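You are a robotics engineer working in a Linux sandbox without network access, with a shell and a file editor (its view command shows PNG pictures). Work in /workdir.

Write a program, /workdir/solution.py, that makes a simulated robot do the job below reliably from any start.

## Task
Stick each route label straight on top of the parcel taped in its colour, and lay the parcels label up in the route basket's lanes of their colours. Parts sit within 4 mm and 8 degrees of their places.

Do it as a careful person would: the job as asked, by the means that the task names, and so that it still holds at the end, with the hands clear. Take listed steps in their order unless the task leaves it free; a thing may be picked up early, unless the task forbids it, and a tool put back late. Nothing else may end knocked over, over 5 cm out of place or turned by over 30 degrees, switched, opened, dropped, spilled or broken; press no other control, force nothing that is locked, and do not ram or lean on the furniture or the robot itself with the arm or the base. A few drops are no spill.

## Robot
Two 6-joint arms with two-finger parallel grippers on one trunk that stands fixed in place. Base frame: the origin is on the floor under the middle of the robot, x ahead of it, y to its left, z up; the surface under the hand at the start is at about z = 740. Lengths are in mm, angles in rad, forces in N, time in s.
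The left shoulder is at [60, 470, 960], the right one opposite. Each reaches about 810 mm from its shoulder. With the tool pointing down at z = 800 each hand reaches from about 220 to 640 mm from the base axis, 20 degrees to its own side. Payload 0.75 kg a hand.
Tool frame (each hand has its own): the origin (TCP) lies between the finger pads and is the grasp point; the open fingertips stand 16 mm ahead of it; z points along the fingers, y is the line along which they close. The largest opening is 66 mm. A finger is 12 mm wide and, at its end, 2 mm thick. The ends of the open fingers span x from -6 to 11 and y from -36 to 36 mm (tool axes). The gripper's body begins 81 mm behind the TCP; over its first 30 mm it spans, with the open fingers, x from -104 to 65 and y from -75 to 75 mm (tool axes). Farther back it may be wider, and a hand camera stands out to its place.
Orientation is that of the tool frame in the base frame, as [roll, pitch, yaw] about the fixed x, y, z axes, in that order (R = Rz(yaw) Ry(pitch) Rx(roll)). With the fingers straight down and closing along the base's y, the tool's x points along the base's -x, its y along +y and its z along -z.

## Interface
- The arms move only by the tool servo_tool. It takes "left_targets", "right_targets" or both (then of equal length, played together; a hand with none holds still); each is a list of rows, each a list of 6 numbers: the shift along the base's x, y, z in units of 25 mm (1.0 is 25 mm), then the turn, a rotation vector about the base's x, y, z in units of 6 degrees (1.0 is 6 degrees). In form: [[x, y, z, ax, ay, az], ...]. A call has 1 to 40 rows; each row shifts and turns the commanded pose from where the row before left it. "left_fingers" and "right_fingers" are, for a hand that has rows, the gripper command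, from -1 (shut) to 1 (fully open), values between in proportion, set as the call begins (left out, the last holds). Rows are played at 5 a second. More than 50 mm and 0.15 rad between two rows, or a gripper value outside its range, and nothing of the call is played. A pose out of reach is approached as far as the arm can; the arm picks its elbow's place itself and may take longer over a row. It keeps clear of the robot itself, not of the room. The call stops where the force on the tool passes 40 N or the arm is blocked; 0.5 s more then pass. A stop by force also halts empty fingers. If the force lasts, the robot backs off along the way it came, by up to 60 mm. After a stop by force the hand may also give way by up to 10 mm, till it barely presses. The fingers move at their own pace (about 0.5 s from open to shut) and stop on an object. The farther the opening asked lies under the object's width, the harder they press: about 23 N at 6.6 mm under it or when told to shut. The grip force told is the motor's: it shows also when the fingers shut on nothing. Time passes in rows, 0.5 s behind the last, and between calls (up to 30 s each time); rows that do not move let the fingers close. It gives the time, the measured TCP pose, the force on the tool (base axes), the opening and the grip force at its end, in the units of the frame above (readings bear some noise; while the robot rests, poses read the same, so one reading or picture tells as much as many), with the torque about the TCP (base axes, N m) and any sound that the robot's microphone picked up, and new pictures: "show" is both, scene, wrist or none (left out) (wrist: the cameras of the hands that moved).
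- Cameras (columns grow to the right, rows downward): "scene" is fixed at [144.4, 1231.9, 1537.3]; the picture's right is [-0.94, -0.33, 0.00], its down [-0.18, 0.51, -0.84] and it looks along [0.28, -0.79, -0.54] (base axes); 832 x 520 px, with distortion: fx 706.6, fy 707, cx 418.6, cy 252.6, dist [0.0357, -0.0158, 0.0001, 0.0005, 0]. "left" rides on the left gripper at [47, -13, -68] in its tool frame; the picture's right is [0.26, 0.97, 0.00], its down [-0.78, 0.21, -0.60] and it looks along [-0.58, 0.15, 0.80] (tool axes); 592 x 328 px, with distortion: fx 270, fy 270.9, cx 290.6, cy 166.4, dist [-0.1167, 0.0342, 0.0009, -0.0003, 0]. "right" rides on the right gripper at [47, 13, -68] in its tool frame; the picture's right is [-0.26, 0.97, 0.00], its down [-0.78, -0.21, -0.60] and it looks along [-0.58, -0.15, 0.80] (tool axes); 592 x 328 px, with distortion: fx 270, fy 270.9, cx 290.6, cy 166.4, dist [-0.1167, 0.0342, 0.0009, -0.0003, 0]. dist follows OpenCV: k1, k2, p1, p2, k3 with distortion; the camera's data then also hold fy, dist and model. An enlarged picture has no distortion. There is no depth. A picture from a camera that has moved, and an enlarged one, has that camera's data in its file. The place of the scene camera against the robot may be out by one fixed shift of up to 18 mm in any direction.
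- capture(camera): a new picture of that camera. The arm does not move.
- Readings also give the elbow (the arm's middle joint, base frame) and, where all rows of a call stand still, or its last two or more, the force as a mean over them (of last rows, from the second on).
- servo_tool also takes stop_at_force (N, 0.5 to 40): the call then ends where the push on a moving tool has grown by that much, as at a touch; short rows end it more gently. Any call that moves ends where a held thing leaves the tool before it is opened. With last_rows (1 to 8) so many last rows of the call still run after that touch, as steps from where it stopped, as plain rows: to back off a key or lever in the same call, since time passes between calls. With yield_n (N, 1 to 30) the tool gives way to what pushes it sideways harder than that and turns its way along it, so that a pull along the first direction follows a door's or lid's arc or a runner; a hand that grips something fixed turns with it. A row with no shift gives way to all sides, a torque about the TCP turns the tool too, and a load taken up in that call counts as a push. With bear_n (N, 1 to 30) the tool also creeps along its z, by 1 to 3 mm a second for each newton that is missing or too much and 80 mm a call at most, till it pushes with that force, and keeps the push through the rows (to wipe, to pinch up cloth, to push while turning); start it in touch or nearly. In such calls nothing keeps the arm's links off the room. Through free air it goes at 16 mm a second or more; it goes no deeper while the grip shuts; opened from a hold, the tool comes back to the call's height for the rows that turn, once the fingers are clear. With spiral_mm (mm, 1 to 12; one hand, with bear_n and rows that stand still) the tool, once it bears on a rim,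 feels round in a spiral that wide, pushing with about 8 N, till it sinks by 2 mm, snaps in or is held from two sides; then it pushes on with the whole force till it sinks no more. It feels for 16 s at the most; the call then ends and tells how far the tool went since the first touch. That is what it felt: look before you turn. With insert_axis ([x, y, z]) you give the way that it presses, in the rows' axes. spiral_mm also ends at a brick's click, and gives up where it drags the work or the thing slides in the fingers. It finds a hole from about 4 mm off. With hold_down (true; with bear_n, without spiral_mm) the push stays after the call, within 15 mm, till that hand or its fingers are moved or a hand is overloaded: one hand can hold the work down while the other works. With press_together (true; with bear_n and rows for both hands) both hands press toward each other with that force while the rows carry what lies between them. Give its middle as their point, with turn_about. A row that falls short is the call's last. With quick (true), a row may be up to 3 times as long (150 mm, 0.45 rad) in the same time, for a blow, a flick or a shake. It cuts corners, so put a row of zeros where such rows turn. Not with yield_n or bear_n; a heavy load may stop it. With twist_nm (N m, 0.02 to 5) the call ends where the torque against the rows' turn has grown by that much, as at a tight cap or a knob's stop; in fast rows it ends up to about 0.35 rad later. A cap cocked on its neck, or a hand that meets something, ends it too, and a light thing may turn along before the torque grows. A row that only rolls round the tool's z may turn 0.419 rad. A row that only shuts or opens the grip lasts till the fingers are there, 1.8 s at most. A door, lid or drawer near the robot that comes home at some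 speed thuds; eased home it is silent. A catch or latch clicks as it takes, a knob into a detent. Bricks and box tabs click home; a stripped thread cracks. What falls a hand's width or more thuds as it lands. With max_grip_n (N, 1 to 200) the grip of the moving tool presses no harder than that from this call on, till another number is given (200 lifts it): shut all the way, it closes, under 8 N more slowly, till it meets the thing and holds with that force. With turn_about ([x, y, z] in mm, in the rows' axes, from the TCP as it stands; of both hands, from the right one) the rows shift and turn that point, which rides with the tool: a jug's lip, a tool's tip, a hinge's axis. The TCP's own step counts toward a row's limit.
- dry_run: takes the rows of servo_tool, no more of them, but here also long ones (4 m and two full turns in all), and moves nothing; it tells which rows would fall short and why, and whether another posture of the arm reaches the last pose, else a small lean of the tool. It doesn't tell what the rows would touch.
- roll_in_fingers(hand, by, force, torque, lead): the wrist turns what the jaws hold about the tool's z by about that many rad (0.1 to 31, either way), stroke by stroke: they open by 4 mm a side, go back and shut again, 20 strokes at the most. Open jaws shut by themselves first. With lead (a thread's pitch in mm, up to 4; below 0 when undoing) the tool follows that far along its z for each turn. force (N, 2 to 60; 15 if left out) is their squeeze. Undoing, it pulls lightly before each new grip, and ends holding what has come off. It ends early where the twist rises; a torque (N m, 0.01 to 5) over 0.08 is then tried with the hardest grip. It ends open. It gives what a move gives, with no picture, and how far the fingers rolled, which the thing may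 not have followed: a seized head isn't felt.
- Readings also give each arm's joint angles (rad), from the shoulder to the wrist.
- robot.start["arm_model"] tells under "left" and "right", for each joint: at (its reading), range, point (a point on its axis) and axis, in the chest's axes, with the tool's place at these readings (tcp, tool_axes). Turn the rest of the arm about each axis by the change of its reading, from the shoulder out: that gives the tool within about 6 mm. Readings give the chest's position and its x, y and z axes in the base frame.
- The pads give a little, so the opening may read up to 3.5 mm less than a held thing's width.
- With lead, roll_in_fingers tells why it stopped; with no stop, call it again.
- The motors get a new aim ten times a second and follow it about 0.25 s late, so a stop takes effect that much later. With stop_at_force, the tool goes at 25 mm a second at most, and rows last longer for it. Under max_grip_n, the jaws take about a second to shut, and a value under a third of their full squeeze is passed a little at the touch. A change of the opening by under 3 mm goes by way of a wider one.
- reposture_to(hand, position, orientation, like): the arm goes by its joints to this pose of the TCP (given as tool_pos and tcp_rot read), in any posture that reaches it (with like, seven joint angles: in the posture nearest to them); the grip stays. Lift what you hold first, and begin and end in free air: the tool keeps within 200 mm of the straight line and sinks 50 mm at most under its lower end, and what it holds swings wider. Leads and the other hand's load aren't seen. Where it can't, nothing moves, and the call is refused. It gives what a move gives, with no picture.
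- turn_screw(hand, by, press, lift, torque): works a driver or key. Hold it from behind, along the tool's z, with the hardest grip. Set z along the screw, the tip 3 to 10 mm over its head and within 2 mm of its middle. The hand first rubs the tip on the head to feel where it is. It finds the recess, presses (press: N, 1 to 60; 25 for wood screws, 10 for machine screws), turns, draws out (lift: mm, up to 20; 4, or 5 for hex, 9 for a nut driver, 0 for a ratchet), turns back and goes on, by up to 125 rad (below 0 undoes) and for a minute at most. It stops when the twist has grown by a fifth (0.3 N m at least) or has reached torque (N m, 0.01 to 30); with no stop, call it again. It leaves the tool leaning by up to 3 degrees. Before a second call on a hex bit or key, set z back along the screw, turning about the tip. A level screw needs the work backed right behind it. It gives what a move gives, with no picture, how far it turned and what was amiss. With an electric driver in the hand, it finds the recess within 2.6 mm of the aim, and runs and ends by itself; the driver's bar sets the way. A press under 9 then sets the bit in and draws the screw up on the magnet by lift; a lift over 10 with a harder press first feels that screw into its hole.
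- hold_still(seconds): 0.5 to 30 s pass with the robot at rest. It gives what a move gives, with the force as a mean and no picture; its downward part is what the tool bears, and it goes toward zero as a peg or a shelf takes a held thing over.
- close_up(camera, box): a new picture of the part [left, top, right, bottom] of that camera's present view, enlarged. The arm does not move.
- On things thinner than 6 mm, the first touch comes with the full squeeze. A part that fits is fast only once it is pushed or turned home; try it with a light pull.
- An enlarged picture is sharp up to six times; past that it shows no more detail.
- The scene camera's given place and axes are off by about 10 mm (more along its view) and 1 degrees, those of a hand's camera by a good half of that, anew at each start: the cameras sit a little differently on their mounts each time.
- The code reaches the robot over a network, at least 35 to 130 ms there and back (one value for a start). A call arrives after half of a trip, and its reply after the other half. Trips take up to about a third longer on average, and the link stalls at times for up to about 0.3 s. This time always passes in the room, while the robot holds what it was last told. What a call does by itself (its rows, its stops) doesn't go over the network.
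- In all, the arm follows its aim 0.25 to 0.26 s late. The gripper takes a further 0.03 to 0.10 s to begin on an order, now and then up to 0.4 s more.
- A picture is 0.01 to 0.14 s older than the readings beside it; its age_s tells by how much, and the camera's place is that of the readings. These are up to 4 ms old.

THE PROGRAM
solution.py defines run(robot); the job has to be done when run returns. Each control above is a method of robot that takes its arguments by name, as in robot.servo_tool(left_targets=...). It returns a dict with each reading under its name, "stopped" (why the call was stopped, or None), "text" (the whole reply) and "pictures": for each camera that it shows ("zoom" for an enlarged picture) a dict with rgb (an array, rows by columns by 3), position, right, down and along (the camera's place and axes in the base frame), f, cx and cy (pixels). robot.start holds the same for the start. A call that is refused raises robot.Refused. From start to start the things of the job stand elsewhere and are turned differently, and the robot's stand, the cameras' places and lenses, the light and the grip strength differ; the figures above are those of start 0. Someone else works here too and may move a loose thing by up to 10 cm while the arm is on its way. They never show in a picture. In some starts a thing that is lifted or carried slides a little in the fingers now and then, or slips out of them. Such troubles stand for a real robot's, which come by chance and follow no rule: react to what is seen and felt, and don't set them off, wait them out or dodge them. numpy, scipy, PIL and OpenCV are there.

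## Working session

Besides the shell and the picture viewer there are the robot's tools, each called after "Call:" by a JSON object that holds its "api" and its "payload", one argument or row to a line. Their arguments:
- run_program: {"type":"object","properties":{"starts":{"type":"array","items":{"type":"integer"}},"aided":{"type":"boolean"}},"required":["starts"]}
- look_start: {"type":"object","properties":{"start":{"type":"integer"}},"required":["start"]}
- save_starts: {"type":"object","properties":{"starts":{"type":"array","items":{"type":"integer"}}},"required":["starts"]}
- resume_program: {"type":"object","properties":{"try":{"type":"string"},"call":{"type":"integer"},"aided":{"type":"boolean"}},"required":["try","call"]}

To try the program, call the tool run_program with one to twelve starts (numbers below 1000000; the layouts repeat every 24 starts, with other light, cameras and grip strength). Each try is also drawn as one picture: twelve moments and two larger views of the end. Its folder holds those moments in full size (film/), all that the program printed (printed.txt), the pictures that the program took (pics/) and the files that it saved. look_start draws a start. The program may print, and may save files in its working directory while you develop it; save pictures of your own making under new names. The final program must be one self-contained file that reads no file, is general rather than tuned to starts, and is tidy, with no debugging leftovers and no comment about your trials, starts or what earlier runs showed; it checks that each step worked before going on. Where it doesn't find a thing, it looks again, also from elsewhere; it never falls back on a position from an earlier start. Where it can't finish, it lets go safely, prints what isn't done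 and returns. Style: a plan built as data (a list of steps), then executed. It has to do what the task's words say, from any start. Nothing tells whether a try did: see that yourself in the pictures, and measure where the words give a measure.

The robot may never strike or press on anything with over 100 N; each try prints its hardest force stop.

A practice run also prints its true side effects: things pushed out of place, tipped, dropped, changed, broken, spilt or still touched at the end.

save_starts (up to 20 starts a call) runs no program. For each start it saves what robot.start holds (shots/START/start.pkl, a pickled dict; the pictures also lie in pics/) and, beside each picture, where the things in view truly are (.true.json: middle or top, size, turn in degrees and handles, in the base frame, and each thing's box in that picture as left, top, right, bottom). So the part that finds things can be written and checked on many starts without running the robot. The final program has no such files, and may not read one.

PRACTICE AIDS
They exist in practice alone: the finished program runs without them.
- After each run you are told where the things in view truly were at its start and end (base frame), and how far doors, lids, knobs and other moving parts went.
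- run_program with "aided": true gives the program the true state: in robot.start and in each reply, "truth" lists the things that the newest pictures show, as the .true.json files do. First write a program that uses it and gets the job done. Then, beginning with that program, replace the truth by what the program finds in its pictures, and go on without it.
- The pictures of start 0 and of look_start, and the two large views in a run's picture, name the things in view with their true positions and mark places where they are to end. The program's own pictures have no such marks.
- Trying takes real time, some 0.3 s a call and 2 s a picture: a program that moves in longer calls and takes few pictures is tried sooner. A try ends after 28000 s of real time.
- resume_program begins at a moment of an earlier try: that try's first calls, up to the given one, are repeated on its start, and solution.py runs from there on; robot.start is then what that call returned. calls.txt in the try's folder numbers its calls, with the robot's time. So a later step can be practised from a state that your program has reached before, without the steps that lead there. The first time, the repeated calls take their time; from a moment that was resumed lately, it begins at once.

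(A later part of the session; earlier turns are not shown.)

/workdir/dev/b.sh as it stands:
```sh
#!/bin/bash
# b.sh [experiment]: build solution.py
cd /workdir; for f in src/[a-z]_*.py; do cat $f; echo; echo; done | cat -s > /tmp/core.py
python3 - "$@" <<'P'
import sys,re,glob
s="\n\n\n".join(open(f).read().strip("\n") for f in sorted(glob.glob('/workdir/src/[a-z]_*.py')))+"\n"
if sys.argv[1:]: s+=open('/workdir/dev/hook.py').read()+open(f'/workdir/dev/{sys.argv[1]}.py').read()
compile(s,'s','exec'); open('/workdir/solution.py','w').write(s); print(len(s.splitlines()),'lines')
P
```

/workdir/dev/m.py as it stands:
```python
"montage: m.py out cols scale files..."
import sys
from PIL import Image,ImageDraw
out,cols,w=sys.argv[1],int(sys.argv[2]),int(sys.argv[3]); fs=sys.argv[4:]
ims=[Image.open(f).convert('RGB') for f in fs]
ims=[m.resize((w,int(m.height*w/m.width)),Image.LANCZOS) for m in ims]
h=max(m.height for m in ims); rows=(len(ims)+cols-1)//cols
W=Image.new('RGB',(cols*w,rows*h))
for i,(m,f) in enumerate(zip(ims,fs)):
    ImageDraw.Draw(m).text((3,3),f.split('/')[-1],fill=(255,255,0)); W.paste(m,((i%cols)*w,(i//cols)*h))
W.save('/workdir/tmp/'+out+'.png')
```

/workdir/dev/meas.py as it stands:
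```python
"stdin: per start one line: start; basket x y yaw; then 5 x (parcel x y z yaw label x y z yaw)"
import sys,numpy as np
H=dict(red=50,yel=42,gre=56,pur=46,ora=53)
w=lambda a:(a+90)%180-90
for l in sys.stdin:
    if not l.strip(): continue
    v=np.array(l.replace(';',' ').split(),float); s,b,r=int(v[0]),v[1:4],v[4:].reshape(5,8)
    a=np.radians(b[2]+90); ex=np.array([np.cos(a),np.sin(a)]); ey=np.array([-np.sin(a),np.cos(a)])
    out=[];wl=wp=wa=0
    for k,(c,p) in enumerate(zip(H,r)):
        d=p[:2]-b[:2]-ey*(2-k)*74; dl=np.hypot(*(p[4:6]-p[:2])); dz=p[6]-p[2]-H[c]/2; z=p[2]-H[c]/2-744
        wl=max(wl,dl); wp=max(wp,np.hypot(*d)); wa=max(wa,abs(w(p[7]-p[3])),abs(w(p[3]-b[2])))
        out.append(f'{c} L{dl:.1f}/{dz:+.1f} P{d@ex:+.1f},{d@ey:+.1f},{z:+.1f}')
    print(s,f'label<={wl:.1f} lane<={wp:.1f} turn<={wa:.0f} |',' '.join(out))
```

```bash
cd /workdir; sleep 60; tail -n 12 tmp/c1.txt | cut -c1-200; pgrep -f cmp_reg; dev/b.sh; diff tmp/solution_046.py solution.py; python3 -m pyflakes solution.py 2>/dev/null; grep -nE 'open\(|imwrite|truth|pickle' solution.py
```

```text
   old [-1.7  1.3  4.1 -2.4  4.2 -0.6] [('yel', 15, 17), ('pur', 59, 63), ('ora', 36, 53)] []
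   new [-10.9  -0.6   2.1  -2.5  -1.4  -1.6] [('pur', 63, 63), ('ora', 49, 58)] []
045_start134 163 left prior [-3.   0.2  1.5 -1.8  0.8 -1.6]
   old [-8.3  0.8  4.1 -2.3  0.5 -1.1] [('red', 67, 67)] ['orange']
   new [-8.8  0.3  3.9 -2.1  0.3 -1.3] [('pur', 27, 29), ('red', 67, 67)] []
045_start134 lost looks 27
045_start137 lost looks 31
050_start147 lost looks 23
050_start155 139 right prior [ 14.8 -19.9   2.4   2.2   5.8  -3.8]
   old [ 10.4 -21.7  -2.8   2.8   2.7  -4.5] [('red', 89, 89)] []
   new [ 12.1 -20.5  -2.    2.2   3.4  -5.1] [('dis', 87, 99), ('red', 88, 88)] []
050_start155 lost looks 25
1859 lines
1071c1071
<         def attempt(reaches):
---
>         def attempt(start, reaches):
1079c1079
<         start, lost = copy.copy(view), view.doubt[0] > 5
---
>         attempts, lost = [attempt(view, ())], view.doubt[0] > 5
1081c1081
<             pivot = frame(view.pivot)
---
>             pivot, start = frame(view.pivot), copy.copy(view)
1086c1086,1087
<         found, trial, twins = max(map(attempt, [(12, 9, 7), ()] if lost else [()]), key=lambda entry: entry[0])
---
>             attempts += [attempt(start, (12, 9, 7)), attempt(start, ())]
>         found, trial, twins = max(attempts, key=lambda entry: entry[0])
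```

Call:
{"api": "run_program", "payload": {
  "starts": [156,157,158,159,160,161,162,163,164,165,166,167],
  "aided": false
}}

```text
start 156: the program ran to its end; ended at 1025 s after 729 calls; force stops 0; side effects: none; picture: runs/052_start156/film.png
truly, at the start (base frame, mm): route basket middle [530.0, 306.0, 787.0], turned 91.0 degrees; red-taped parcel middle [315.0, 132.0, 765.0], turned -62.0 degrees; red route label middle [497.0, -31.0, 815.0], turned -94.0 degrees; yellow-taped parcel middle [278.0, 445.0, 761.0], turned -84.0 degrees; yellow route label middle [483.0, -213.0, 815.0], turned -94.0 degrees; green-taped parcel middle [343.0, -44.0, 768.0], turned -96.0 degrees; green route label middle [501.0, 30.0, 815.0], turned -94.0 degrees; purple-taped parcel middle [358.0, 236.0, 763.0], turned -93.0 degrees; purple route label middle [487.0, -152.0, 815.0], turned -94.0 degrees; orange-taped parcel middle [358.0, 346.0, 766.0], turned -71.0 degrees; orange route label middle [492.0, -92.0, 815.0], turned -94.0 degrees; label dispenser middle [527.0, -94.0, 777.0], turned -94.0 degrees
truly, at the end (base frame, mm): route basket middle [530.0, 306.0, 787.0], turned 91.0 degrees; red-taped parcel middle [531.0, 157.0, 769.0], turned 90.0 degrees; red route label middle [532.0, 156.0, 794.0], turned 91.0 degrees; yellow-taped parcel middle [531.0, 232.0, 765.0], turned 91.0 degrees; yellow route label middle [531.0, 232.0, 786.0], turned 91.0 degrees; green-taped parcel middle [530.0, 306.0, 772.0], turned -89.0 degrees; green route label middle [531.0, 306.0, 800.0], turned 91.0 degrees; purple-taped parcel middle [531.0, 380.0, 767.0], turned -89.0 degrees; purple route label middle [530.0, 380.0, 790.0], turned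 91.0 degrees; orange-taped parcel middle [529.0, 454.0, 770.0], turned 91.0 degrees; orange route label middle [529.0, 454.0, 797.0], turned 91.0 degrees; leaflet middle [749.0, 166.0, 873.0], turned -89.0 degrees; label dispenser middle [528.0, -94.0, 777.0], turned -94.0 degrees; track roller middle [475.0, -585.0, 762.0], turned 90.0 degrees; plaster box middle [455.0, 630.0, 751.0], turned 5.0 degrees; track roller middle [475.0, -628.0, 762.0], turned 90.0 degrees
truly, parts that move: brown folding box inner wall turns from 90 (shut) to 0 (open) degrees: -0 at the start, -0 to -0 on the way, -0 at the end; brown folding box wall top turns from 90 (shut) to 0 (open) degrees: -0 at the start, -0 to -0 on the way, -0 at the end

start 157: the program ran to its end; ended at 966 s after 692 calls; force stops 0; side effects: none; picture: runs/052_start157/film.png
truly, at the start (base frame, mm): route basket middle [570.0, 196.0, 787.0], turned -90.0 degrees; red-taped parcel middle [363.0, 70.0, 765.0], turned 151.0 degrees; red route label middle [551.0, -132.0, 815.0], turned -88.0 degrees; yellow-taped parcel middle [453.0, 484.0, 761.0], turned -87.0 degrees; yellow route label middle [557.0, -315.0, 815.0], turned -88.0 degrees; green-taped parcel middle [369.0, -257.0, 768.0], turned 115.0 degrees; green route label middle [549.0, -71.0, 815.0], turned -88.0 degrees; purple-taped parcel middle [341.0, 229.0, 763.0], turned -80.0 degrees; purple route label middle [555.0, -254.0, 815.0], turned -88.0 degrees; orange-taped parcel middle [365.0, 317.0, 766.0], turned 85.0 degrees; orange route label middle [553.0, -193.0, 815.0], turned -88.0 degrees; label dispenser middle [588.0, -192.0, 777.0], turned -88.0 degrees
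truly, at the end (base frame, mm): route basket middle [570.0, 196.0, 787.0], turned -90.0 degrees; red-taped parcel middle [570.0, 344.0, 769.0], turned 90.0 degrees; red route label middle [571.0, 344.0, 794.0], turned -90.0 degrees; yellow-taped parcel middle [571.0, 270.0, 765.0], turned -90.0 degrees; yellow route label middle [570.0, 270.0, 786.0], turned -90.0 degrees; green-taped parcel middle [570.0, 195.0, 772.0], turned 89.0 degrees; green route label middle [570.0, 195.0, 800.0], turned -90.0 degrees; purple-taped parcel middle [571.0, 123.0, 767.0], turned -90.0 degrees; purple route label middle [569.0, 123.0, 790.0], turned -89.0 degrees; orange-taped parcel middle [569.0, 47.0, 770.0], turned -91.0 degrees; orange route label middle [569.0, 47.0, 797.0], turned -90.0 degrees; leaflet middle [797.0, 233.0, 873.0], turned -95.0 degrees; label dispenser middle [588.0, -192.0, 777.0], turned -88.0 degrees; track roller middle [525.0, -585.0, 762.0], turned 90.0 degrees; track roller middle [525.0, -628.0, 762.0], turned 90.0 degrees
truly, parts that move: brown folding box left side turns from 90 (shut) to 0 (open) degrees: -0 at the start, -0 to -0 on the way, -0 at the end; brown folding box left back ear turns from 90 (shut) to 0 (open) degrees: 0 at the start, 0 to 0 on the way, 0 at the end; brown folding box left front ear turns from 90 (shut) to 0 (open) degrees: -0 at the start, -0 to -0 on the way, -0 at the end; brown folding box inner wall turns from 90 (shut) to 0 (open) degrees: -0 at the start, -0 to -0 on the way, -0 at the end; brown folding box wall top turns from 90 (shut) to 0 (open) degrees: -0 at the start, -0 to -0 on the way, -0 at the end; brown folding box front wall turns from 90 (shut) to 0 (open) degrees: -0 at the start, -0 to -0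 on the way, -0 at the end

start 158: the program ran to its end; ended at 967 s after 674 calls; force stops 0; side effects: none; picture: runs/052_start158/film.png
truly, at the start (base frame, mm): route basket middle [613.0, 279.0, 787.0], turned -106.0 degrees; red-taped parcel middle [356.0, -99.0, 765.0], turned 153.0 degrees; red route label middle [544.0, -95.0, 815.0], turned -110.0 degrees; yellow-taped parcel middle [343.0, 132.0, 761.0], turned -75.0 degrees; yellow route label middle [482.0, -267.0, 815.0], turned -110.0 degrees; green-taped parcel middle [359.0, 27.0, 768.0], turned -109.0 degrees; green route label middle [565.0, -38.0, 815.0], turned -110.0 degrees; purple-taped parcel middle [384.0, 239.0, 763.0], turned -113.0 degrees; purple route label middle [502.0, -210.0, 815.0], turned -110.0 degrees; orange-taped parcel middle [390.0, 387.0, 766.0], turned -64.0 degrees; orange route label middle [523.0, -153.0, 815.0], turned -110.0 degrees; label dispenser middle [556.0, -164.0, 777.0], turned -110.0 degrees
truly, at the end (base frame, mm): route basket middle [614.0, 279.0, 787.0], turned -106.0 degrees; red-taped parcel middle [653.0, 422.0, 769.0], turned 74.0 degrees; red route label middle [654.0, 422.0, 794.0], turned -107.0 degrees; yellow-taped parcel middle [634.0, 350.0, 765.0], turned 74.0 degrees; yellow route label middle [634.0, 349.0, 786.0], turned -106.0 degrees; green-taped parcel middle [614.0, 279.0, 772.0], turned 74.0 degrees; green route label middle [614.0, 279.0, 800.0], turned -105.0 degrees; purple-taped parcel middle [595.0, 206.0, 767.0], turned 74.0 degrees; purple route label middle [595.0, 209.0, 790.0], turned -105.0 degrees; orange-taped parcel middle [573.0, 137.0, 770.0], turned -106.0 degrees; orange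 route label middle [573.0, 138.0, 797.0], turned -106.0 degrees; plaster box middle [555.0, 630.0, 751.0], turned 5.0 degrees; label dispenser middle [556.0, -165.0, 777.0], turned -110.0 degrees; leaflet middle [861.0, 155.0, 873.0], turned -90.0 degrees; track roller middle [575.0, -585.0, 762.0], turned 90.0 degrees; track roller middle [575.0, -628.0, 762.0], turned 90.0 degrees
truly, parts that move: brown folding box inner wall turns from 90 (shut) to 0 (open) degrees: -0 at the start, -0 to -0 on the way, -0 at the end; brown folding box right front ear turns from 90 (shut) to 0 (open) degrees: -0 at the start, -0 to -0 on the way, -0 at the end; brown folding box wall top turns from 90 (shut) to 0 (open) degrees: -0 at the start, -0 to -0 on the way, -0 at the end

start 159: the program ran to its end; ended at 943 s after 700 calls; force stops 0; side effects: none; picture: runs/052_start159/film.png
truly, at the start (base frame, mm): route basket middle [621.0, 358.0, 787.0], turned -105.0 degrees; red-taped parcel middle [387.0, 197.0, 765.0], turned -15.0 degrees; red route label middle [481.0, 17.0, 815.0], turned -99.0 degrees; yellow-taped parcel middle [456.0, 637.0, 761.0], turned 73.0 degrees; yellow route label middle [453.0, -164.0, 815.0], turned -99.0 degrees; green-taped parcel middle [380.0, 20.0, 768.0], turned -169.0 degrees; green route label middle [490.0, 77.0, 815.0], turned -99.0 degrees; purple-taped parcel middle [322.0, 489.0, 763.0], turned -176.0 degrees; purple route label middle [462.0, -104.0, 815.0], turned -99.0 degrees; orange-taped parcel middle [407.0, 412.0, 766.0], turned -5.0 degrees; orange route label middle [472.0, -43.0, 815.0], turned -99.0 degrees; label dispenser middle [506.0, -49.0, 777.0], turned -99.0 degrees
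truly, at the end (base frame, mm): route basket middle [621.0, 358.0, 787.0], turned -105.0 degrees; red-taped parcel middle [659.0, 501.0, 769.0], turned -104.0 degrees; red route label middle [658.0, 500.0, 794.0], turned -104.0 degrees; yellow-taped parcel middle [640.0, 430.0, 765.0], turned -105.0 degrees; yellow route label middle [641.0, 431.0, 786.0], turned -105.0 degrees; green-taped parcel middle [620.0, 357.0, 772.0], turned 75.0 degrees; green route label middle [620.0, 358.0, 800.0], turned -105.0 degrees; purple-taped parcel middle [601.0, 285.0, 767.0], turned 75.0 degrees; purple route label middle [601.0, 285.0, 790.0], turned -105.0 degrees; orange-taped parcel middle [582.0, 215.0, 770.0], turned -105.0 degrees; orange route label middle [582.0, 216.0, 797.0], turned -104.0 degrees; leaflet middle [867.0, 244.0, 873.0], turned -90.0 degrees; label dispenser middle [507.0, -49.0, 777.0], turned -99.0 degrees; track roller middle [575.0, -485.0, 762.0], turned 90.0 degrees; track roller middle [575.0, -528.0, 762.0], turned 90.0 degrees; brake roller middle [575.0, -565.0, 762.0], turned 90.0 degrees
truly, parts that move: brown folding box inner wall turns from 90 (shut) to 0 (open) degrees: -0 at the start, -0 to -0 on the way, -0 at the end; brown folding box wall top turns from 90 (shut) to 0 (open) degrees: -0 at the start, -0 to -0 on the way, -0 at the end; brown folding box front wall turns from 90 (shut) to 0 (open) degrees: -0 at the start, -0 to -0 on the way, -0 at the end

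start 160: the program ran to its end; ended at 1110 s after 771 calls; force stops 0; side effects: none; picture: runs/052_start160/film.png
truly, at the start (base frame, mm): route basket middle [624.0, 400.0, 787.0], turned 83.0 degrees; red-taped parcel middle [398.0, 101.0, 765.0], turned 10.0 degrees; red route label middle [539.0, -85.0, 815.0], turned -84.0 degrees; yellow-taped parcel middle [435.0, 582.0, 761.0], turned 107.0 degrees; yellow route label middle [559.0, -267.0, 815.0], turned -84.0 degrees; green-taped parcel middle [696.0, 107.0, 768.0], turned 179.0 degrees; green route label middle [533.0, -25.0, 815.0], turned -84.0 degrees; purple-taped parcel middle [344.0, 269.0, 763.0], turned 52.0 degrees; purple route label middle [553.0, -207.0, 815.0], turned -84.0 degrees; orange-taped parcel middle [359.0, 397.0, 766.0], turned 66.0 degrees; orange route label middle [546.0, -146.0, 815.0], turned -84.0 degrees; label dispenser middle [581.0, -142.0, 777.0], turned -84.0 degrees
truly, at the end (base frame, mm): route basket middle [624.0, 400.0, 787.0], turned 83.0 degrees; red-taped parcel middle [607.0, 252.0, 769.0], turned 83.0 degrees; red route label middle [607.0, 252.0, 794.0], turned 82.0 degrees; yellow-taped parcel middle [614.0, 328.0, 765.0], turned -97.0 degrees; yellow route label middle [615.0, 329.0, 786.0], turned 83.0 degrees; green-taped parcel middle [624.0, 400.0, 772.0], turned 82.0 degrees; green route label middle [624.0, 401.0, 800.0], turned 83.0 degrees; purple-taped parcel middle [633.0, 473.0, 767.0], turned 82.0 degrees; purple route label middle [633.0, 474.0, 790.0], turned 82.0 degrees; orange-taped parcel middle [644.0, 547.0, 770.0], turned 82.0 degrees; orange route label middle [644.0, 546.0, 797.0], turned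 82.0 degrees; leaflet middle [855.0, 212.0, 873.0], turned -93.0 degrees; label dispenser middle [582.0, -142.0, 777.0], turned -84.0 degrees; plaster box middle [555.0, 680.0, 751.0], turned 5.0 degrees; track roller middle [575.0, -535.0, 762.0], turned 90.0 degrees; hand cream box middle [405.0, 680.0, 753.0], turned -5.0 degrees
truly, parts that move: brown folding box inner wall turns from 90 (shut) to 0 (open) degrees: -0 at the start, -0 to -0 on the way, -0 at the end; brown folding box wall top turns from 90 (shut) to 0 (open) degrees: -0 at the start, -0 to -0 on the way, -0 at the end; brown folding box left front ear turns from 90 (shut) to 0 (open) degrees: -0 at the start, -0 to -0 on the way, -0 at the end; brown folding box front wall turns from 90 (shut) to 0 (open) degrees: -0 at the start, -0 to -0 on the way, -0 at the end

start 161: the program ran to its end; ended at 1059 s after 785 calls; force stops 0; side effects: none; picture: runs/052_start161/film.png
truly, at the start (base frame, mm): route basket middle [562.0, 254.0, 787.0], turned 75.0 degrees; red-taped parcel middle [381.0, -59.0, 765.0], turned 169.0 degrees; red route label middle [553.0, -116.0, 815.0], turned -81.0 degrees; yellow-taped parcel middle [300.0, 491.0, 761.0], turned 20.0 degrees; yellow route label middle [581.0, -296.0, 815.0], turned -81.0 degrees; green-taped parcel middle [472.0, -94.0, 768.0], turned 171.0 degrees; green route label middle [544.0, -55.0, 815.0], turned -81.0 degrees; purple-taped parcel middle [338.0, 212.0, 763.0], turned -62.0 degrees; purple route label middle [572.0, -236.0, 815.0], turned -81.0 degrees; orange-taped parcel middle [339.0, 345.0, 766.0], turned -91.0 degrees; orange route label middle [563.0, -176.0, 815.0], turned -81.0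 degrees; label dispenser middle [597.0, -171.0, 777.0], turned -81.0 degrees
truly, at the end (base frame, mm): route basket middle [562.0, 254.0, 787.0], turned 75.0 degrees; red-taped parcel middle [523.0, 110.0, 769.0], turned -105.0 degrees; red route label middle [523.0, 110.0, 794.0], turned 75.0 degrees; yellow-taped parcel middle [542.0, 181.0, 765.0], turned 75.0 degrees; yellow route label middle [542.0, 181.0, 786.0], turned 75.0 degrees; green-taped parcel middle [562.0, 252.0, 772.0], turned -106.0 degrees; green route label middle [563.0, 252.0, 800.0], turned 75.0 degrees; purple-taped parcel middle [582.0, 325.0, 767.0], turned 75.0 degrees; purple route label middle [582.0, 325.0, 790.0], turned 75.0 degrees; orange-taped parcel middle [602.0, 398.0, 770.0], turned -105.0 degrees; orange route label middle [603.0, 399.0, 797.0], turned 75.0 degrees; leaflet middle [819.0, 150.0, 873.0], turned -90.0 degrees; label dispenser middle [599.0, -170.0, 777.0], turned -81.0 degrees; track roller middle [525.0, -585.0, 762.0], turned 90.0 degrees; plaster box middle [505.0, 630.0, 751.0], turned 5.0 degrees; track roller middle [525.0, -628.0, 762.0], turned 90.0 degrees
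truly, parts that move: brown folding box inner wall turns from 90 (shut) to 0 (open) degrees: -0 at the start, -0 to -0 on the way, -0 at the end; brown folding box wall top turns from 90 (shut) to 0 (open) degrees: -0 at the start, -0 to -0 on the way, -0 at the end; brown folding box left front ear turns from 90 (shut) to 0 (open) degrees: -0 at the start, -0 to -0 on the way, -0 at the end; brown folding box left side turns from 90 (shut) to 0 (open) degrees: -0 at the start, -0 to -0 on the way, -0 at the end

start 162: the program ran to its end; ended at 998 s after 698 calls; force stops 0; side effects: none; picture: runs/052_start162/film.png
truly, at the start (base frame, mm): route basket middle [535.0, 256.0, 787.0], turned -92.0 degrees; red-taped parcel middle [343.0, 90.0, 765.0], turned -116.0 degrees; red route label middle [491.0, -118.0, 815.0], turned -89.0 degrees; yellow-taped parcel middle [302.0, 404.0, 761.0], turned -11.0 degrees; yellow route label middle [494.0, -301.0, 815.0], turned -89.0 degrees; green-taped parcel middle [334.0, -63.0, 768.0], turned -58.0 degrees; green route label middle [489.0, -57.0, 815.0], turned -89.0 degrees; purple-taped parcel middle [315.0, 274.0, 763.0], turned -98.0 degrees; purple route label middle [493.0, -240.0, 815.0], turned -89.0 degrees; orange-taped parcel middle [399.0, 423.0, 766.0], turned -179.0 degrees; orange route label middle [492.0, -179.0, 815.0], turned -89.0 degrees; label dispenser middle [527.0, -178.0, 777.0], turned -89.0 degrees; leaflet middle [739.0, 112.0, 873.0], turned -90.0 degrees
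truly, at the end (base frame, mm): route basket middle [535.0, 256.0, 787.0], turned -92.0 degrees; red-taped parcel middle [541.0, 403.0, 769.0], turned 88.0 degrees; red route label middle [541.0, 402.0, 794.0], turned -92.0 degrees; yellow-taped parcel middle [538.0, 330.0, 765.0], turned -92.0 degrees; yellow route label middle [538.0, 329.0, 786.0], turned -91.0 degrees; green-taped parcel middle [538.0, 256.0, 772.0], turned -93.0 degrees; green route label middle [538.0, 257.0, 800.0], turned -93.0 degrees; purple-taped parcel middle [532.0, 183.0, 767.0], turned 88.0 degrees; purple route label middle [532.0, 183.0, 790.0], turned -93.0 degrees; orange-taped parcel middle [529.0, 109.0, 770.0], turned 88.0 degrees; orange route label middle [529.0, 110.0, 797.0], turned -92.0 degrees; leaflet middle [739.0, 112.0, 873.0], turned -90.0 degrees; label dispenser middle [528.0, -178.0, 777.0], turned -89.0 degrees; track roller middle [525.0, -585.0, 762.0], turned 90.0 degrees; plaster box middle [505.0, 630.0, 751.0], turned 5.0 degrees; track roller middle [525.0, -628.0, 762.0], turned 90.0 degrees
truly, parts that move: brown folding box left front ear turns from 90 (shut) to 0 (open) degrees: -0 at the start, -0 to -0 on the way, -0 at the end; brown folding box inner wall turns from 90 (shut) to 0 (open) degrees: -0 at the start, -0 to -0 on the way, -0 at the end; brown folding box wall top turns from 90 (shut) to 0 (open) degrees: -0 at the start, -0 to -0 on the way, -0 at the end

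start 163: the program ran to its end; ended at 922 s after 657 calls; force stops 0; side effects: none; picture: runs/052_start163/film.png
truly, at the start (base frame, mm): route basket middle [542.0, 330.0, 787.0], turned -88.0 degrees; red-taped parcel middle [336.0, 165.0, 765.0], turned -80.0 degrees; red route label middle [540.0, -40.0, 815.0], turned -84.0 degrees; yellow-taped parcel middle [317.0, 507.0, 761.0], turned -166.0 degrees; yellow route label middle [558.0, -222.0, 815.0], turned -84.0 degrees; green-taped parcel middle [326.0, -106.0, 768.0], turned 57.0 degrees; green route label middle [534.0, 20.0, 815.0], turned -84.0 degrees; purple-taped parcel middle [353.0, 30.0, 763.0], turned -110.0 degrees; purple route label middle [552.0, -162.0, 815.0], turned -84.0 degrees; orange-taped parcel middle [361.0, 318.0, 766.0], turned -143.0 degrees; orange route label middle [546.0, -101.0, 815.0], turned -84.0 degrees; track roller middle [525.0, -707.0, 762.0], turned 90.0 degrees; track roller middle [525.0, -664.0, 762.0], turned 90.0 degrees; brake roller middle [525.0, -615.0, 762.0], turned 90.0 degrees; roller rest middle [525.0, -618.0, 746.0], turned -90.0 degrees; track roller middle [525.0, -535.0, 762.0], turned 90.0 degrees
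truly, at the end (base frame, mm): route basket middle [542.0, 330.0, 787.0], turned -88.0 degrees; red-taped parcel middle [535.0, 478.0, 769.0], turned -88.0 degrees; red route label middle [536.0, 478.0, 794.0], turned -88.0 degrees; yellow-taped parcel middle [538.0, 402.0, 765.0], turned 93.0 degrees; yellow route label middle [537.0, 401.0, 786.0], turned -87.0 degrees; green-taped parcel middle [543.0, 330.0, 772.0], turned -88.0 degrees; green route label middle [542.0, 330.0, 800.0], turned -88.0 degrees; purple-taped parcel middle [545.0, 256.0, 767.0], turned 92.0 degrees; purple route label middle [545.0, 255.0, 790.0], turned -88.0 degrees; orange-taped parcel middle [546.0, 182.0, 770.0], turned 92.0 degrees; orange route label middle [546.0, 182.0, 797.0], turned -87.0 degrees; leaflet middle [782.0, 222.0, 873.0], turned -87.0 degrees; track roller middle [525.0, -535.0, 762.0], turned 90.0 degrees; label dispenser middle [583.0, -97.0, 777.0], turned -84.0 degrees; track roller middle [525.0, -578.0, 762.0], turned 90.0 degrees; plaster box middle [505.0, 680.0, 751.0], turned 5.0 degrees
truly, parts that move: brown folding box inner wall turns from 90 (shut) to 0 (open) degrees: -0 at the start, -0 to -0 on the way, -0 at the end; brown folding box wall top turns from 90 (shut) to 0 (open) degrees: -0 at the start, -0 to -0 on the way, -0 at the end; brown folding box left front ear turns from 90 (shut) to 0 (open) degrees: -0 at the start, -0 to -0 on the way, -0 at the end

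start 164: the program ran to its end; ended at 918 s after 680 calls; force stops 0; side effects: none; picture: runs/052_start164/film.png
truly, at the start (base frame, mm): route basket middle [557.0, 294.0, 787.0], turned -95.0 degrees; red-taped parcel middle [328.0, 131.0, 765.0], turned -79.0 degrees; red route label middle [398.0, -52.0, 815.0], turned -84.0 degrees; yellow-taped parcel middle [359.0, 487.0, 761.0], turned 156.0 degrees; yellow route label middle [415.0, -234.0, 815.0], turned -84.0 degrees; green-taped parcel middle [314.0, 17.0, 768.0], turned 178.0 degrees; green route label middle [392.0, 9.0, 815.0], turned -84.0 degrees; purple-taped parcel middle [349.0, 226.0, 763.0], turned -104.0 degrees; purple route label middle [409.0, -173.0, 815.0], turned -84.0 degrees; orange-taped parcel middle [345.0, 360.0, 766.0], turned -100.0 degrees; orange route label middle [404.0, -112.0, 815.0], turned -84.0 degrees; label dispenser middle [438.0, -109.0, 777.0], turned -84.0 degrees; track roller middle [525.0, -535.0, 762.0], turned 90.0 degrees
truly, at the end (base frame, mm): route basket middle [554.0, 297.0, 787.0], turned -95.0 degrees; red-taped parcel middle [566.0, 444.0, 769.0], turned -95.0 degrees; red route label middle [565.0, 443.0, 794.0], turned -95.0 degrees; yellow-taped parcel middle [560.0, 371.0, 765.0], turned -95.0 degrees; yellow route label middle [560.0, 368.0, 786.0], turned -95.0 degrees; green-taped parcel middle [554.0, 297.0, 772.0], turned 85.0 degrees; green route label middle [553.0, 295.0, 800.0], turned -95.0 degrees; purple-taped parcel middle [549.0, 222.0, 767.0], turned 85.0 degrees; purple route label middle [548.0, 222.0, 790.0], turned -95.0 degrees; orange-taped parcel middle [542.0, 149.0, 770.0], turned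 -94.0 degrees; orange route label middle [541.0, 149.0, 797.0], turned -94.0 degrees; label dispenser middle [440.0, -108.0, 777.0], turned -84.0 degrees; leaflet middle [794.0, 100.0, 873.0], turned -92.0 degrees; track roller middle [525.0, -535.0, 762.0], turned 90.0 degrees; track roller middle [525.0, -578.0, 762.0], turned 90.0 degrees; brake roller middle [525.0, -615.0, 762.0], turned 90.0 degrees
truly, parts that move: brown folding box left front ear turns from 90 (shut) to 0 (open) degrees: -0 at the start, -0 to -0 on the way, -0 at the end; brown folding box left side turns from 90 (shut) to 0 (open) degrees: -0 at the start, -0 to -0 on the way, -0 at the end; brown folding box inner wall turns from 90 (shut) to 0 (open) degrees: -0 at the start, -0 to -0 on the way, -0 at the end; brown folding box wall top turns from 90 (shut) to 0 (open) degrees: -0 at the start, -0 to -0 on the way, -0 at the end; brown folding box right front ear turns from 90 (shut) to 0 (open) degrees: -0 at the start, -0 to -0 on the way, -0 at the end

start 165: the program ran to its end; ended at 903 s after 647 calls; force stops 0; side effects: none; picture: runs/052_start165/film.png
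truly, at the start (base frame, mm): route basket middle [520.0, 339.0, 787.0], turned -94.0 degrees; red-taped parcel middle [325.0, 201.0, 765.0], turned -88.0 degrees; red route label middle [496.0, -55.0, 815.0], turned -76.0 degrees; yellow-taped parcel middle [372.0, 532.0, 761.0], turned -8.0 degrees; yellow route label middle [540.0, -232.0, 815.0], turned -76.0 degrees; green-taped parcel middle [354.0, 16.0, 768.0], turned -165.0 degrees; green route label middle [481.0, 4.0, 815.0], turned -76.0 degrees; purple-taped parcel middle [345.0, 300.0, 763.0], turned -77.0 degrees; purple route label middle [525.0, -173.0, 815.0], turned -76.0 degrees; orange-taped parcel middle [357.0, 387.0, 766.0], turned -91.0 degrees; orange route label middle [511.0, -114.0, 815.0], turned -76.0 degrees; label dispenser middle [545.0, -106.0, 777.0], turned -76.0 degrees
truly, at the end (base frame, mm): route basket middle [520.0, 339.0, 787.0], turned -94.0 degrees; red-taped parcel middle [531.0, 486.0, 769.0], turned -94.0 degrees; red route label middle [531.0, 486.0, 794.0], turned -94.0 degrees; yellow-taped parcel middle [527.0, 413.0, 765.0], turned -94.0 degrees; yellow route label middle [527.0, 412.0, 786.0], turned -94.0 degrees; green-taped parcel middle [519.0, 339.0, 772.0], turned 86.0 degrees; green route label middle [518.0, 337.0, 800.0], turned -94.0 degrees; purple-taped parcel middle [514.0, 266.0, 767.0], turned -95.0 degrees; purple route label middle [513.0, 267.0, 790.0], turned -95.0 degrees; orange-taped parcel middle [509.0, 191.0, 770.0], turned 86.0 degrees; orange route label middle [509.0, 191.0, 797.0], turned -94.0 degrees; leaflet middle [737.0, 296.0, 873.0], turned -93.0 degrees; label dispenser middle [547.0, -105.0, 777.0], turned -76.0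 degrees; track roller middle [525.0, -535.0, 762.0], turned 90.0 degrees; track roller middle [525.0, -578.0, 762.0], turned 90.0 degrees; plaster box middle [505.0, 680.0, 751.0], turned 5.0 degrees
truly, parts that move: brown folding box inner wall turns from 90 (shut) to 0 (open) degrees: -0 at the start, -0 to -0 on the way, -0 at the end; brown folding box wall top turns from 90 (shut) to 0 (open) degrees: -0 at the start, -0 to -0 on the way, -0 at the end; brown folding box left front ear turns from 90 (shut) to 0 (open) degrees: -0 at the start, -0 to -0 on the way, -0 at the end; brown folding box front wall turns from 90 (shut) to 0 (open) degrees: -0 at the start, -0 to -0 on the way, -0 at the end

start 166: the program ran to its end; ended at 986 s after 693 calls; force stops 0; side effects: none; picture: runs/052_start166/film.png
truly, at the start (base frame, mm): route basket middle [642.0, 219.0, 787.0], turned -91.0 degrees; red-taped parcel middle [374.0, 74.0, 765.0], turned -60.0 degrees; red route label middle [545.0, -133.0, 815.0], turned -91.0 degrees; yellow-taped parcel middle [478.0, 417.0, 761.0], turned 10.0 degrees; yellow route label middle [543.0, -316.0, 815.0], turned -91.0 degrees; green-taped parcel middle [426.0, -100.0, 768.0], turned -145.0 degrees; green route label middle [546.0, -72.0, 815.0], turned -91.0 degrees; purple-taped parcel middle [406.0, 226.0, 763.0], turned 65.0 degrees; purple route label middle [544.0, -255.0, 815.0], turned -91.0 degrees; orange-taped parcel middle [356.0, 337.0, 766.0], turned -77.0 degrees; orange route label middle [544.0, -194.0, 815.0], turned -91.0 degrees; label dispenser middle [579.0, -195.0, 777.0], turned -91.0 degrees
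truly, at the end (base frame, mm): route basket middle [642.0, 219.0, 787.0], turned -91.0 degrees; red-taped parcel middle [645.0, 367.0, 769.0], turned -91.0 degrees; red route label middle [645.0, 366.0, 794.0], turned -91.0 degrees; yellow-taped parcel middle [645.0, 293.0, 765.0], turned -91.0 degrees; yellow route label middle [644.0, 293.0, 786.0], turned -91.0 degrees; green-taped parcel middle [642.0, 219.0, 772.0], turned -91.0 degrees; green route label middle [643.0, 220.0, 800.0], turned -91.0 degrees; purple-taped parcel middle [642.0, 146.0, 767.0], turned -91.0 degrees; purple route label middle [642.0, 146.0, 790.0], turned -91.0 degrees; orange-taped parcel middle [641.0, 71.0, 770.0], turned -91.0 degrees; orange route label middle [641.0, 70.0, 797.0], turned -91.0 degrees; leaflet middle [848.0, 173.0, 873.0], turned -87.0 degrees; label dispenser middle [581.0, -194.0, 777.0], turned -91.0 degrees; track roller middle [575.0, -585.0, 762.0], turned 90.0 degrees
truly, parts that move: brown folding box left front ear turns from 90 (shut) to 0 (open) degrees: -0 at the start, -0 to -0 on the way, -0 at the end; brown folding box left side turns from 90 (shut) to 0 (open) degrees: -0 at the start, -0 to -0 on the way, -0 at the end; brown folding box inner wall turns from 90 (shut) to 0 (open) degrees: -0 at the start, -0 to -0 on the way, -0 at the end; brown folding box wall top turns from 90 (shut) to 0 (open) degrees: -0 at the start, -0 to -0 on the way, -0 at the end

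start 167: the program ran to its end; ended at 1006 s after 725 calls; force stops 0; side effects: none; picture: runs/052_start167/film.png
truly, at the start (base frame, mm): route basket middle [543.0, 270.0, 787.0], turned -84.0 degrees; red-taped parcel middle [409.0, -49.0, 765.0], turned -98.0 degrees; red route label middle [513.0, -69.0, 815.0], turned -86.0 degrees; yellow-taped parcel middle [386.0, 549.0, 761.0], turned -174.0 degrees; yellow route label middle [525.0, -252.0, 815.0], turned -86.0 degrees; green-taped parcel middle [288.0, 102.0, 768.0], turned 169.0 degrees; green route label middle [509.0, -8.0, 815.0], turned -86.0 degrees; purple-taped parcel middle [387.0, 214.0, 763.0], turned 4.0 degrees; purple route label middle [521.0, -191.0, 815.0], turned -86.0 degrees; orange-taped parcel middle [350.0, 350.0, 766.0], turned -106.0 degrees; orange route label middle [517.0, -130.0, 815.0], turned -86.0 degrees; label dispenser middle [552.0, -128.0, 777.0], turned -86.0 degrees
truly, at the end (base frame, mm): route basket middle [543.0, 270.0, 787.0], turned -84.0 degrees; red-taped parcel middle [527.0, 417.0, 769.0], turned 96.0 degrees; red route label middle [526.0, 419.0, 794.0], turned -84.0 degrees; yellow-taped parcel middle [534.0, 343.0, 765.0], turned 96.0 degrees; yellow route label middle [535.0, 344.0, 786.0], turned -83.0 degrees; green-taped parcel middle [543.0, 269.0, 772.0], turned 96.0 degrees; green route label middle [543.0, 269.0, 800.0], turned -84.0 degrees; purple-taped parcel middle [552.0, 196.0, 767.0], turned -84.0 degrees; purple route label middle [552.0, 196.0, 790.0], turned -83.0 degrees; orange route label middle [559.0, 123.0, 797.0], turned -84.0 degrees; plaster box middle [505.0, 680.0, 751.0], turned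 5.0 degrees; label dispenser middle [553.0, -127.0, 777.0], turned -86.0 degrees; leaflet middle [799.0, 204.0, 873.0], turned -86.0 degrees; track roller middle [525.0, -535.0, 762.0], turned 90.0 degrees; hand cream box middle [355.0, 680.0, 753.0], turned -5.0 degrees; track roller middle [525.0, -578.0, 762.0], turned 90.0 degrees
truly, parts that move: brown folding box inner wall turns from 90 (shut) to 0 (open) degrees: -0 at the start, -0 to -0 on the way, -0 at the end; brown folding box wall top turns from 90 (shut) to 0 (open) degrees: -0 at the start, -0 to -0 on the way, -0 at the end; brown folding box front wall turns from 90 (shut) to 0 (open) degrees: -0 at the start, -0 to -0 on the way, -0 at the end
```

```bash
cd /workdir; cp solution.py tmp/solution_052.py; cp -r src tmp/src_052; python3 dev/meas.py <<E | cut -c1-200
156; 530 306 91; 531 157 769 90 532 156 794 91; 531 232 765 91 531 232 786 91; 530 306 772 -89 531 306 800 91; 531 380 767 -89 530 380 790 91; 529 454 770 91 529 454 797 91
157; 570 196 -90; 570 344 769 90 571 344 794 -90; 571 270 765 -90 570 270 786 -90; 570 195 772 89 570 195 800 -90; 571 123 767 -90 569 123 790 -89; 569 47 770 -91 569 47 797 -90
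158; 614 279 -106; 653 422 769 74 654 422 794 -107; 634 350 765 74 634 349 786 -106; 614 279 772 74 614 279 800 -105; 595 206 767 74 595 209 790 -105; 573 137 770 -106 573 138 797 -106
159; 621 358 -105; 659 501 769 -104 658 500 794 -104; 640 430 765 -105 641 431 786 -105; 620 357 772 75 620 358 800 -105; 601 285 767 75 601 285 790 -105; 582 215 770 -105 582 216 797 -104
160; 624 400 83; 607 252 769 83 607 252 794 82; 614 328 765 -97 615 329 786 83; 624 400 772 82 624 401 800 83; 633 473 767 82 633 474 790 82; 644 547 770 82 644 546 797 82
161; 562 254 75; 523 110 769 -105 523 110 794 75; 542 181 765 75 542 181 786 75; 562 252 772 -106 563 252 800 75; 582 325 767 75 582 325 790 75; 602 398 770 -105 603 399 797 75
162; 535 256 -92; 541 403 769 88 541 402 794 -92; 538 330 765 -92 538 329 786 -91; 538 256 772 -93 538 257 800 -93; 532 183 767 88 532 183 790 -93; 529 109 770 88 529 110 797 -92
163; 542 330 -88; 535 478 769 -88 536 478 794 -88; 538 402 765 93 537 401 786 -87; 543 330 772 -88 542 330 800 -88; 545 256 767 92 545 255 790 -88; 546 182 770 92 546 182 797 -87
164; 554 297 -95; 566 444 769 -95 565 443 794 -95; 560 371 765 -95 560 368 786 -95; 554 297 772 85 553 295 800 -95; 549 222 767 85 548 222 790 -95; 542 149 770 -94 541 149 797 -94
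165; 520 339 -94; 531 486 769 -94 531 486 794 -94; 527 413 765 -94 527 412 786 -94; 519 339 772 86 518 337 800 -94; 514 266 767 -95 513 267 790 -95; 509 191 770 86 509 191 797 -94
166; 642 219 -91; 645 367 769 -91 645 366 794 -91; 645 293 765 -91 644 293 786 -91; 642 219 772 -91 643 220 800 -91; 642 146 767 -91 642 146 790 -91; 641 71 770 -91 641 70 797 -91
167; 543 270 -84; 527 417 769 96 526 419 794 -84; 534 343 765 96 535 344 786 -83; 543 269 772 96 543 269 800 -84; 552 196 767 -84 552 196 790 -83; 559 123 770 -84 559 123 797 -84
E
echo "(167 orange: label's place used for the parcel)"; for d in runs/052_*; do echo $d printed $(wc -c < $d/printed.txt): $(ls $d/pics | grep -E 'scene.png' | sed 's/_scene.png//' | tr '\n' ' '); done; python3 dev/m.py end167 3 592 $(ls runs/052_start167/pics/*.png | tail -5) runs/052_start167/film/11_*.png
```

```text
156 label<=1.4 lane<=2.3 turn<=1 | red L1.4/+0.0 P+1.6,+1.0,+0.0 yel L0.0/+0.0 P+0.3,+0.0,+0.0 gre L1.0/+0.0 P+0.0,+0.0,+0.0 pur L1.0/+0.0 P-2.3,+0.0,+0.0 ora L0.0/+0.5 P-1.6,+0.0,-0.5
157 label<=2.0 lane<=1.4 turn<=1 | red L1.0/+0.0 P+0.0,+0.0,+0.0 yel L1.0/+0.0 P+1.0,+0.0,+0.0 gre L0.0/+0.0 P+0.0,-1.0,+0.0 pur L2.0/+0.0 P+1.0,+1.0,+0.0 ora L0.0/+0.5 P-1.0,-1.0,-0.5
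158 label<=3.0 lane<=2.3 turn<=1 | red L1.0/+0.0 P-1.9,+0.2,+0.0 yel L1.0/+0.0 P-0.3,-0.2,+0.0 gre L0.0/+0.0 P+0.0,+0.0,+0.0 pur L3.0/+0.0 P+1.9,-1.4,+0.0 ora L1.0/+0.5 P-0.3,+0.2,-0.5
159 label<=1.4 lane<=1.7 turn<=1 | red L1.4/+0.0 P-0.3,-0.0,+0.0 yel L1.4/+0.0 P-0.3,+0.5,+0.0 gre L1.0/+0.0 P-0.7,-1.2,+0.0 pur L0.0/+0.0 P-0.4,-1.7,+0.0 ora L1.0/+0.5 P-0.7,-0.2,-0.5
160 label<=1.4 lane<=2.0 turn<=1 | red L0.0/+0.0 P-1.2,+1.0,+0.0 yel L1.4/+0.0 P+1.2,-1.3,+0.0 gre L1.0/+0.0 P+0.0,+0.0,+0.0 pur L1.0/+0.0 P-0.0,+0.4,+0.0 ora L1.0/+0.5 P-1.9,-0.3,-0.5
161 label<=1.4 lane<=2.0 turn<=1 | red L0.0/+0.0 P+0.4,+1.2,+0.0 yel L0.0/+0.0 P+0.4,+1.7,+0.0 gre L1.0/+0.0 P-0.5,+1.9,+0.0 pur L0.0/+0.0 P-0.9,+0.2,+0.0 ora L1.4/+0.5 P-1.4,-1.4,-0.5
162 label<=1.0 lane<=3.0 turn<=1 | red L1.0/+0.0 P+0.9,-0.9,+0.0 yel L1.0/+0.0 P+0.4,+0.1,+0.0 gre L1.0/+0.0 P+3.0,+0.1,+0.0 pur L0.0/+0.0 P-0.5,+0.9,+0.0 ora L1.0/+0.5 P-0.9,+0.9,-0.5
163 label<=1.4 lane<=2.4 turn<=1 | red L1.0/+0.0 P-1.8,+0.2,+0.0 yel L1.4/+0.0 P-1.5,-1.9,+0.0 gre L1.0/+0.0 P+1.0,-0.0,+0.0 pur L1.0/+0.0 P+0.4,-0.1,+0.0 ora L0.0/+0.5 P-1.2,-0.0,-0.5
164 label<=3.0 lane<=1.9 turn<=1 | red L1.4/+0.0 P-0.9,-0.5,+0.0 yel L3.0/+0.0 P-0.5,+0.2,+0.0 gre L2.2/+0.0 P+0.0,+0.0,+0.0 pur L1.0/+0.0 P+1.6,-1.2,+0.0 ora L1.0/+0.5 P+0.9,-0.5,-0.5
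165 label<=2.2 lane<=1.8 turn<=1 | red L0.0/+0.0 P+0.7,-0.6,+0.0 yel L1.0/+0.0 P+1.8,+0.3,+0.0 gre L2.2/+0.0 P-1.0,-0.1,+0.0 pur L1.4/+0.0 P-0.9,+0.8,+0.0 ora L0.0/+0.5 P-0.6,-0.4,-0.5
166 label<=1.4 lane<=1.7 turn<=0 | red L1.0/+0.0 P+0.4,+0.0,+0.0 yel L1.0/+0.0 P+1.7,+0.0,+0.0 gre L1.4/+0.0 P+0.0,+0.0,+0.0 pur L0.0/+0.0 P+1.3,+1.0,+0.0 ora L1.0/+0.5 P+1.6,+0.0,-0.5
167 label<=2.2 lane<=1.4 turn<=1 | red L2.2/+0.0 P-0.5,-0.1,+0.0 yel L1.4/+0.0 P-1.3,-0.5,+0.0 gre L0.0/+0.0 P-0.1,-1.0,+0.0 pur L0.0/+0.0 P+1.2,-0.5,+0.0 ora L0.0/+0.5 P+0.5,+0.1,-0.5
(167 orange: label's place used for the parcel)
runs/052_start156 printed 0: 000 003 017 174 317 471 486 487 620
runs/052_start157 printed 0: 000 003 027 171 308 446 588
runs/052_start158 printed 0: 000 003 010 163 294 428 572
runs/052_start159 printed 0: 000 003 012 029 035 193 327 459 590
runs/052_start160 printed 0: 000 003 014 142 282 423 557
runs/052_start161 printed 0: 000 003 010 171 190 196 344 482 520 666
runs/052_start162 printed 0: 000 003 017 167 298 428 558 693
runs/052_start163 printed 0: 000 003 016 163 302 427 569
runs/052_start164 printed 0: 000 003 016 201 340 467 594
runs/052_start165 printed 0: 000 003 007 154 286 415 547
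runs/052_start166 printed 0: 000 003 022 170 308 417 546 589
runs/052_start167 printed 0: 000 003 007 156 214 217 302 339 357 358 504 631
```

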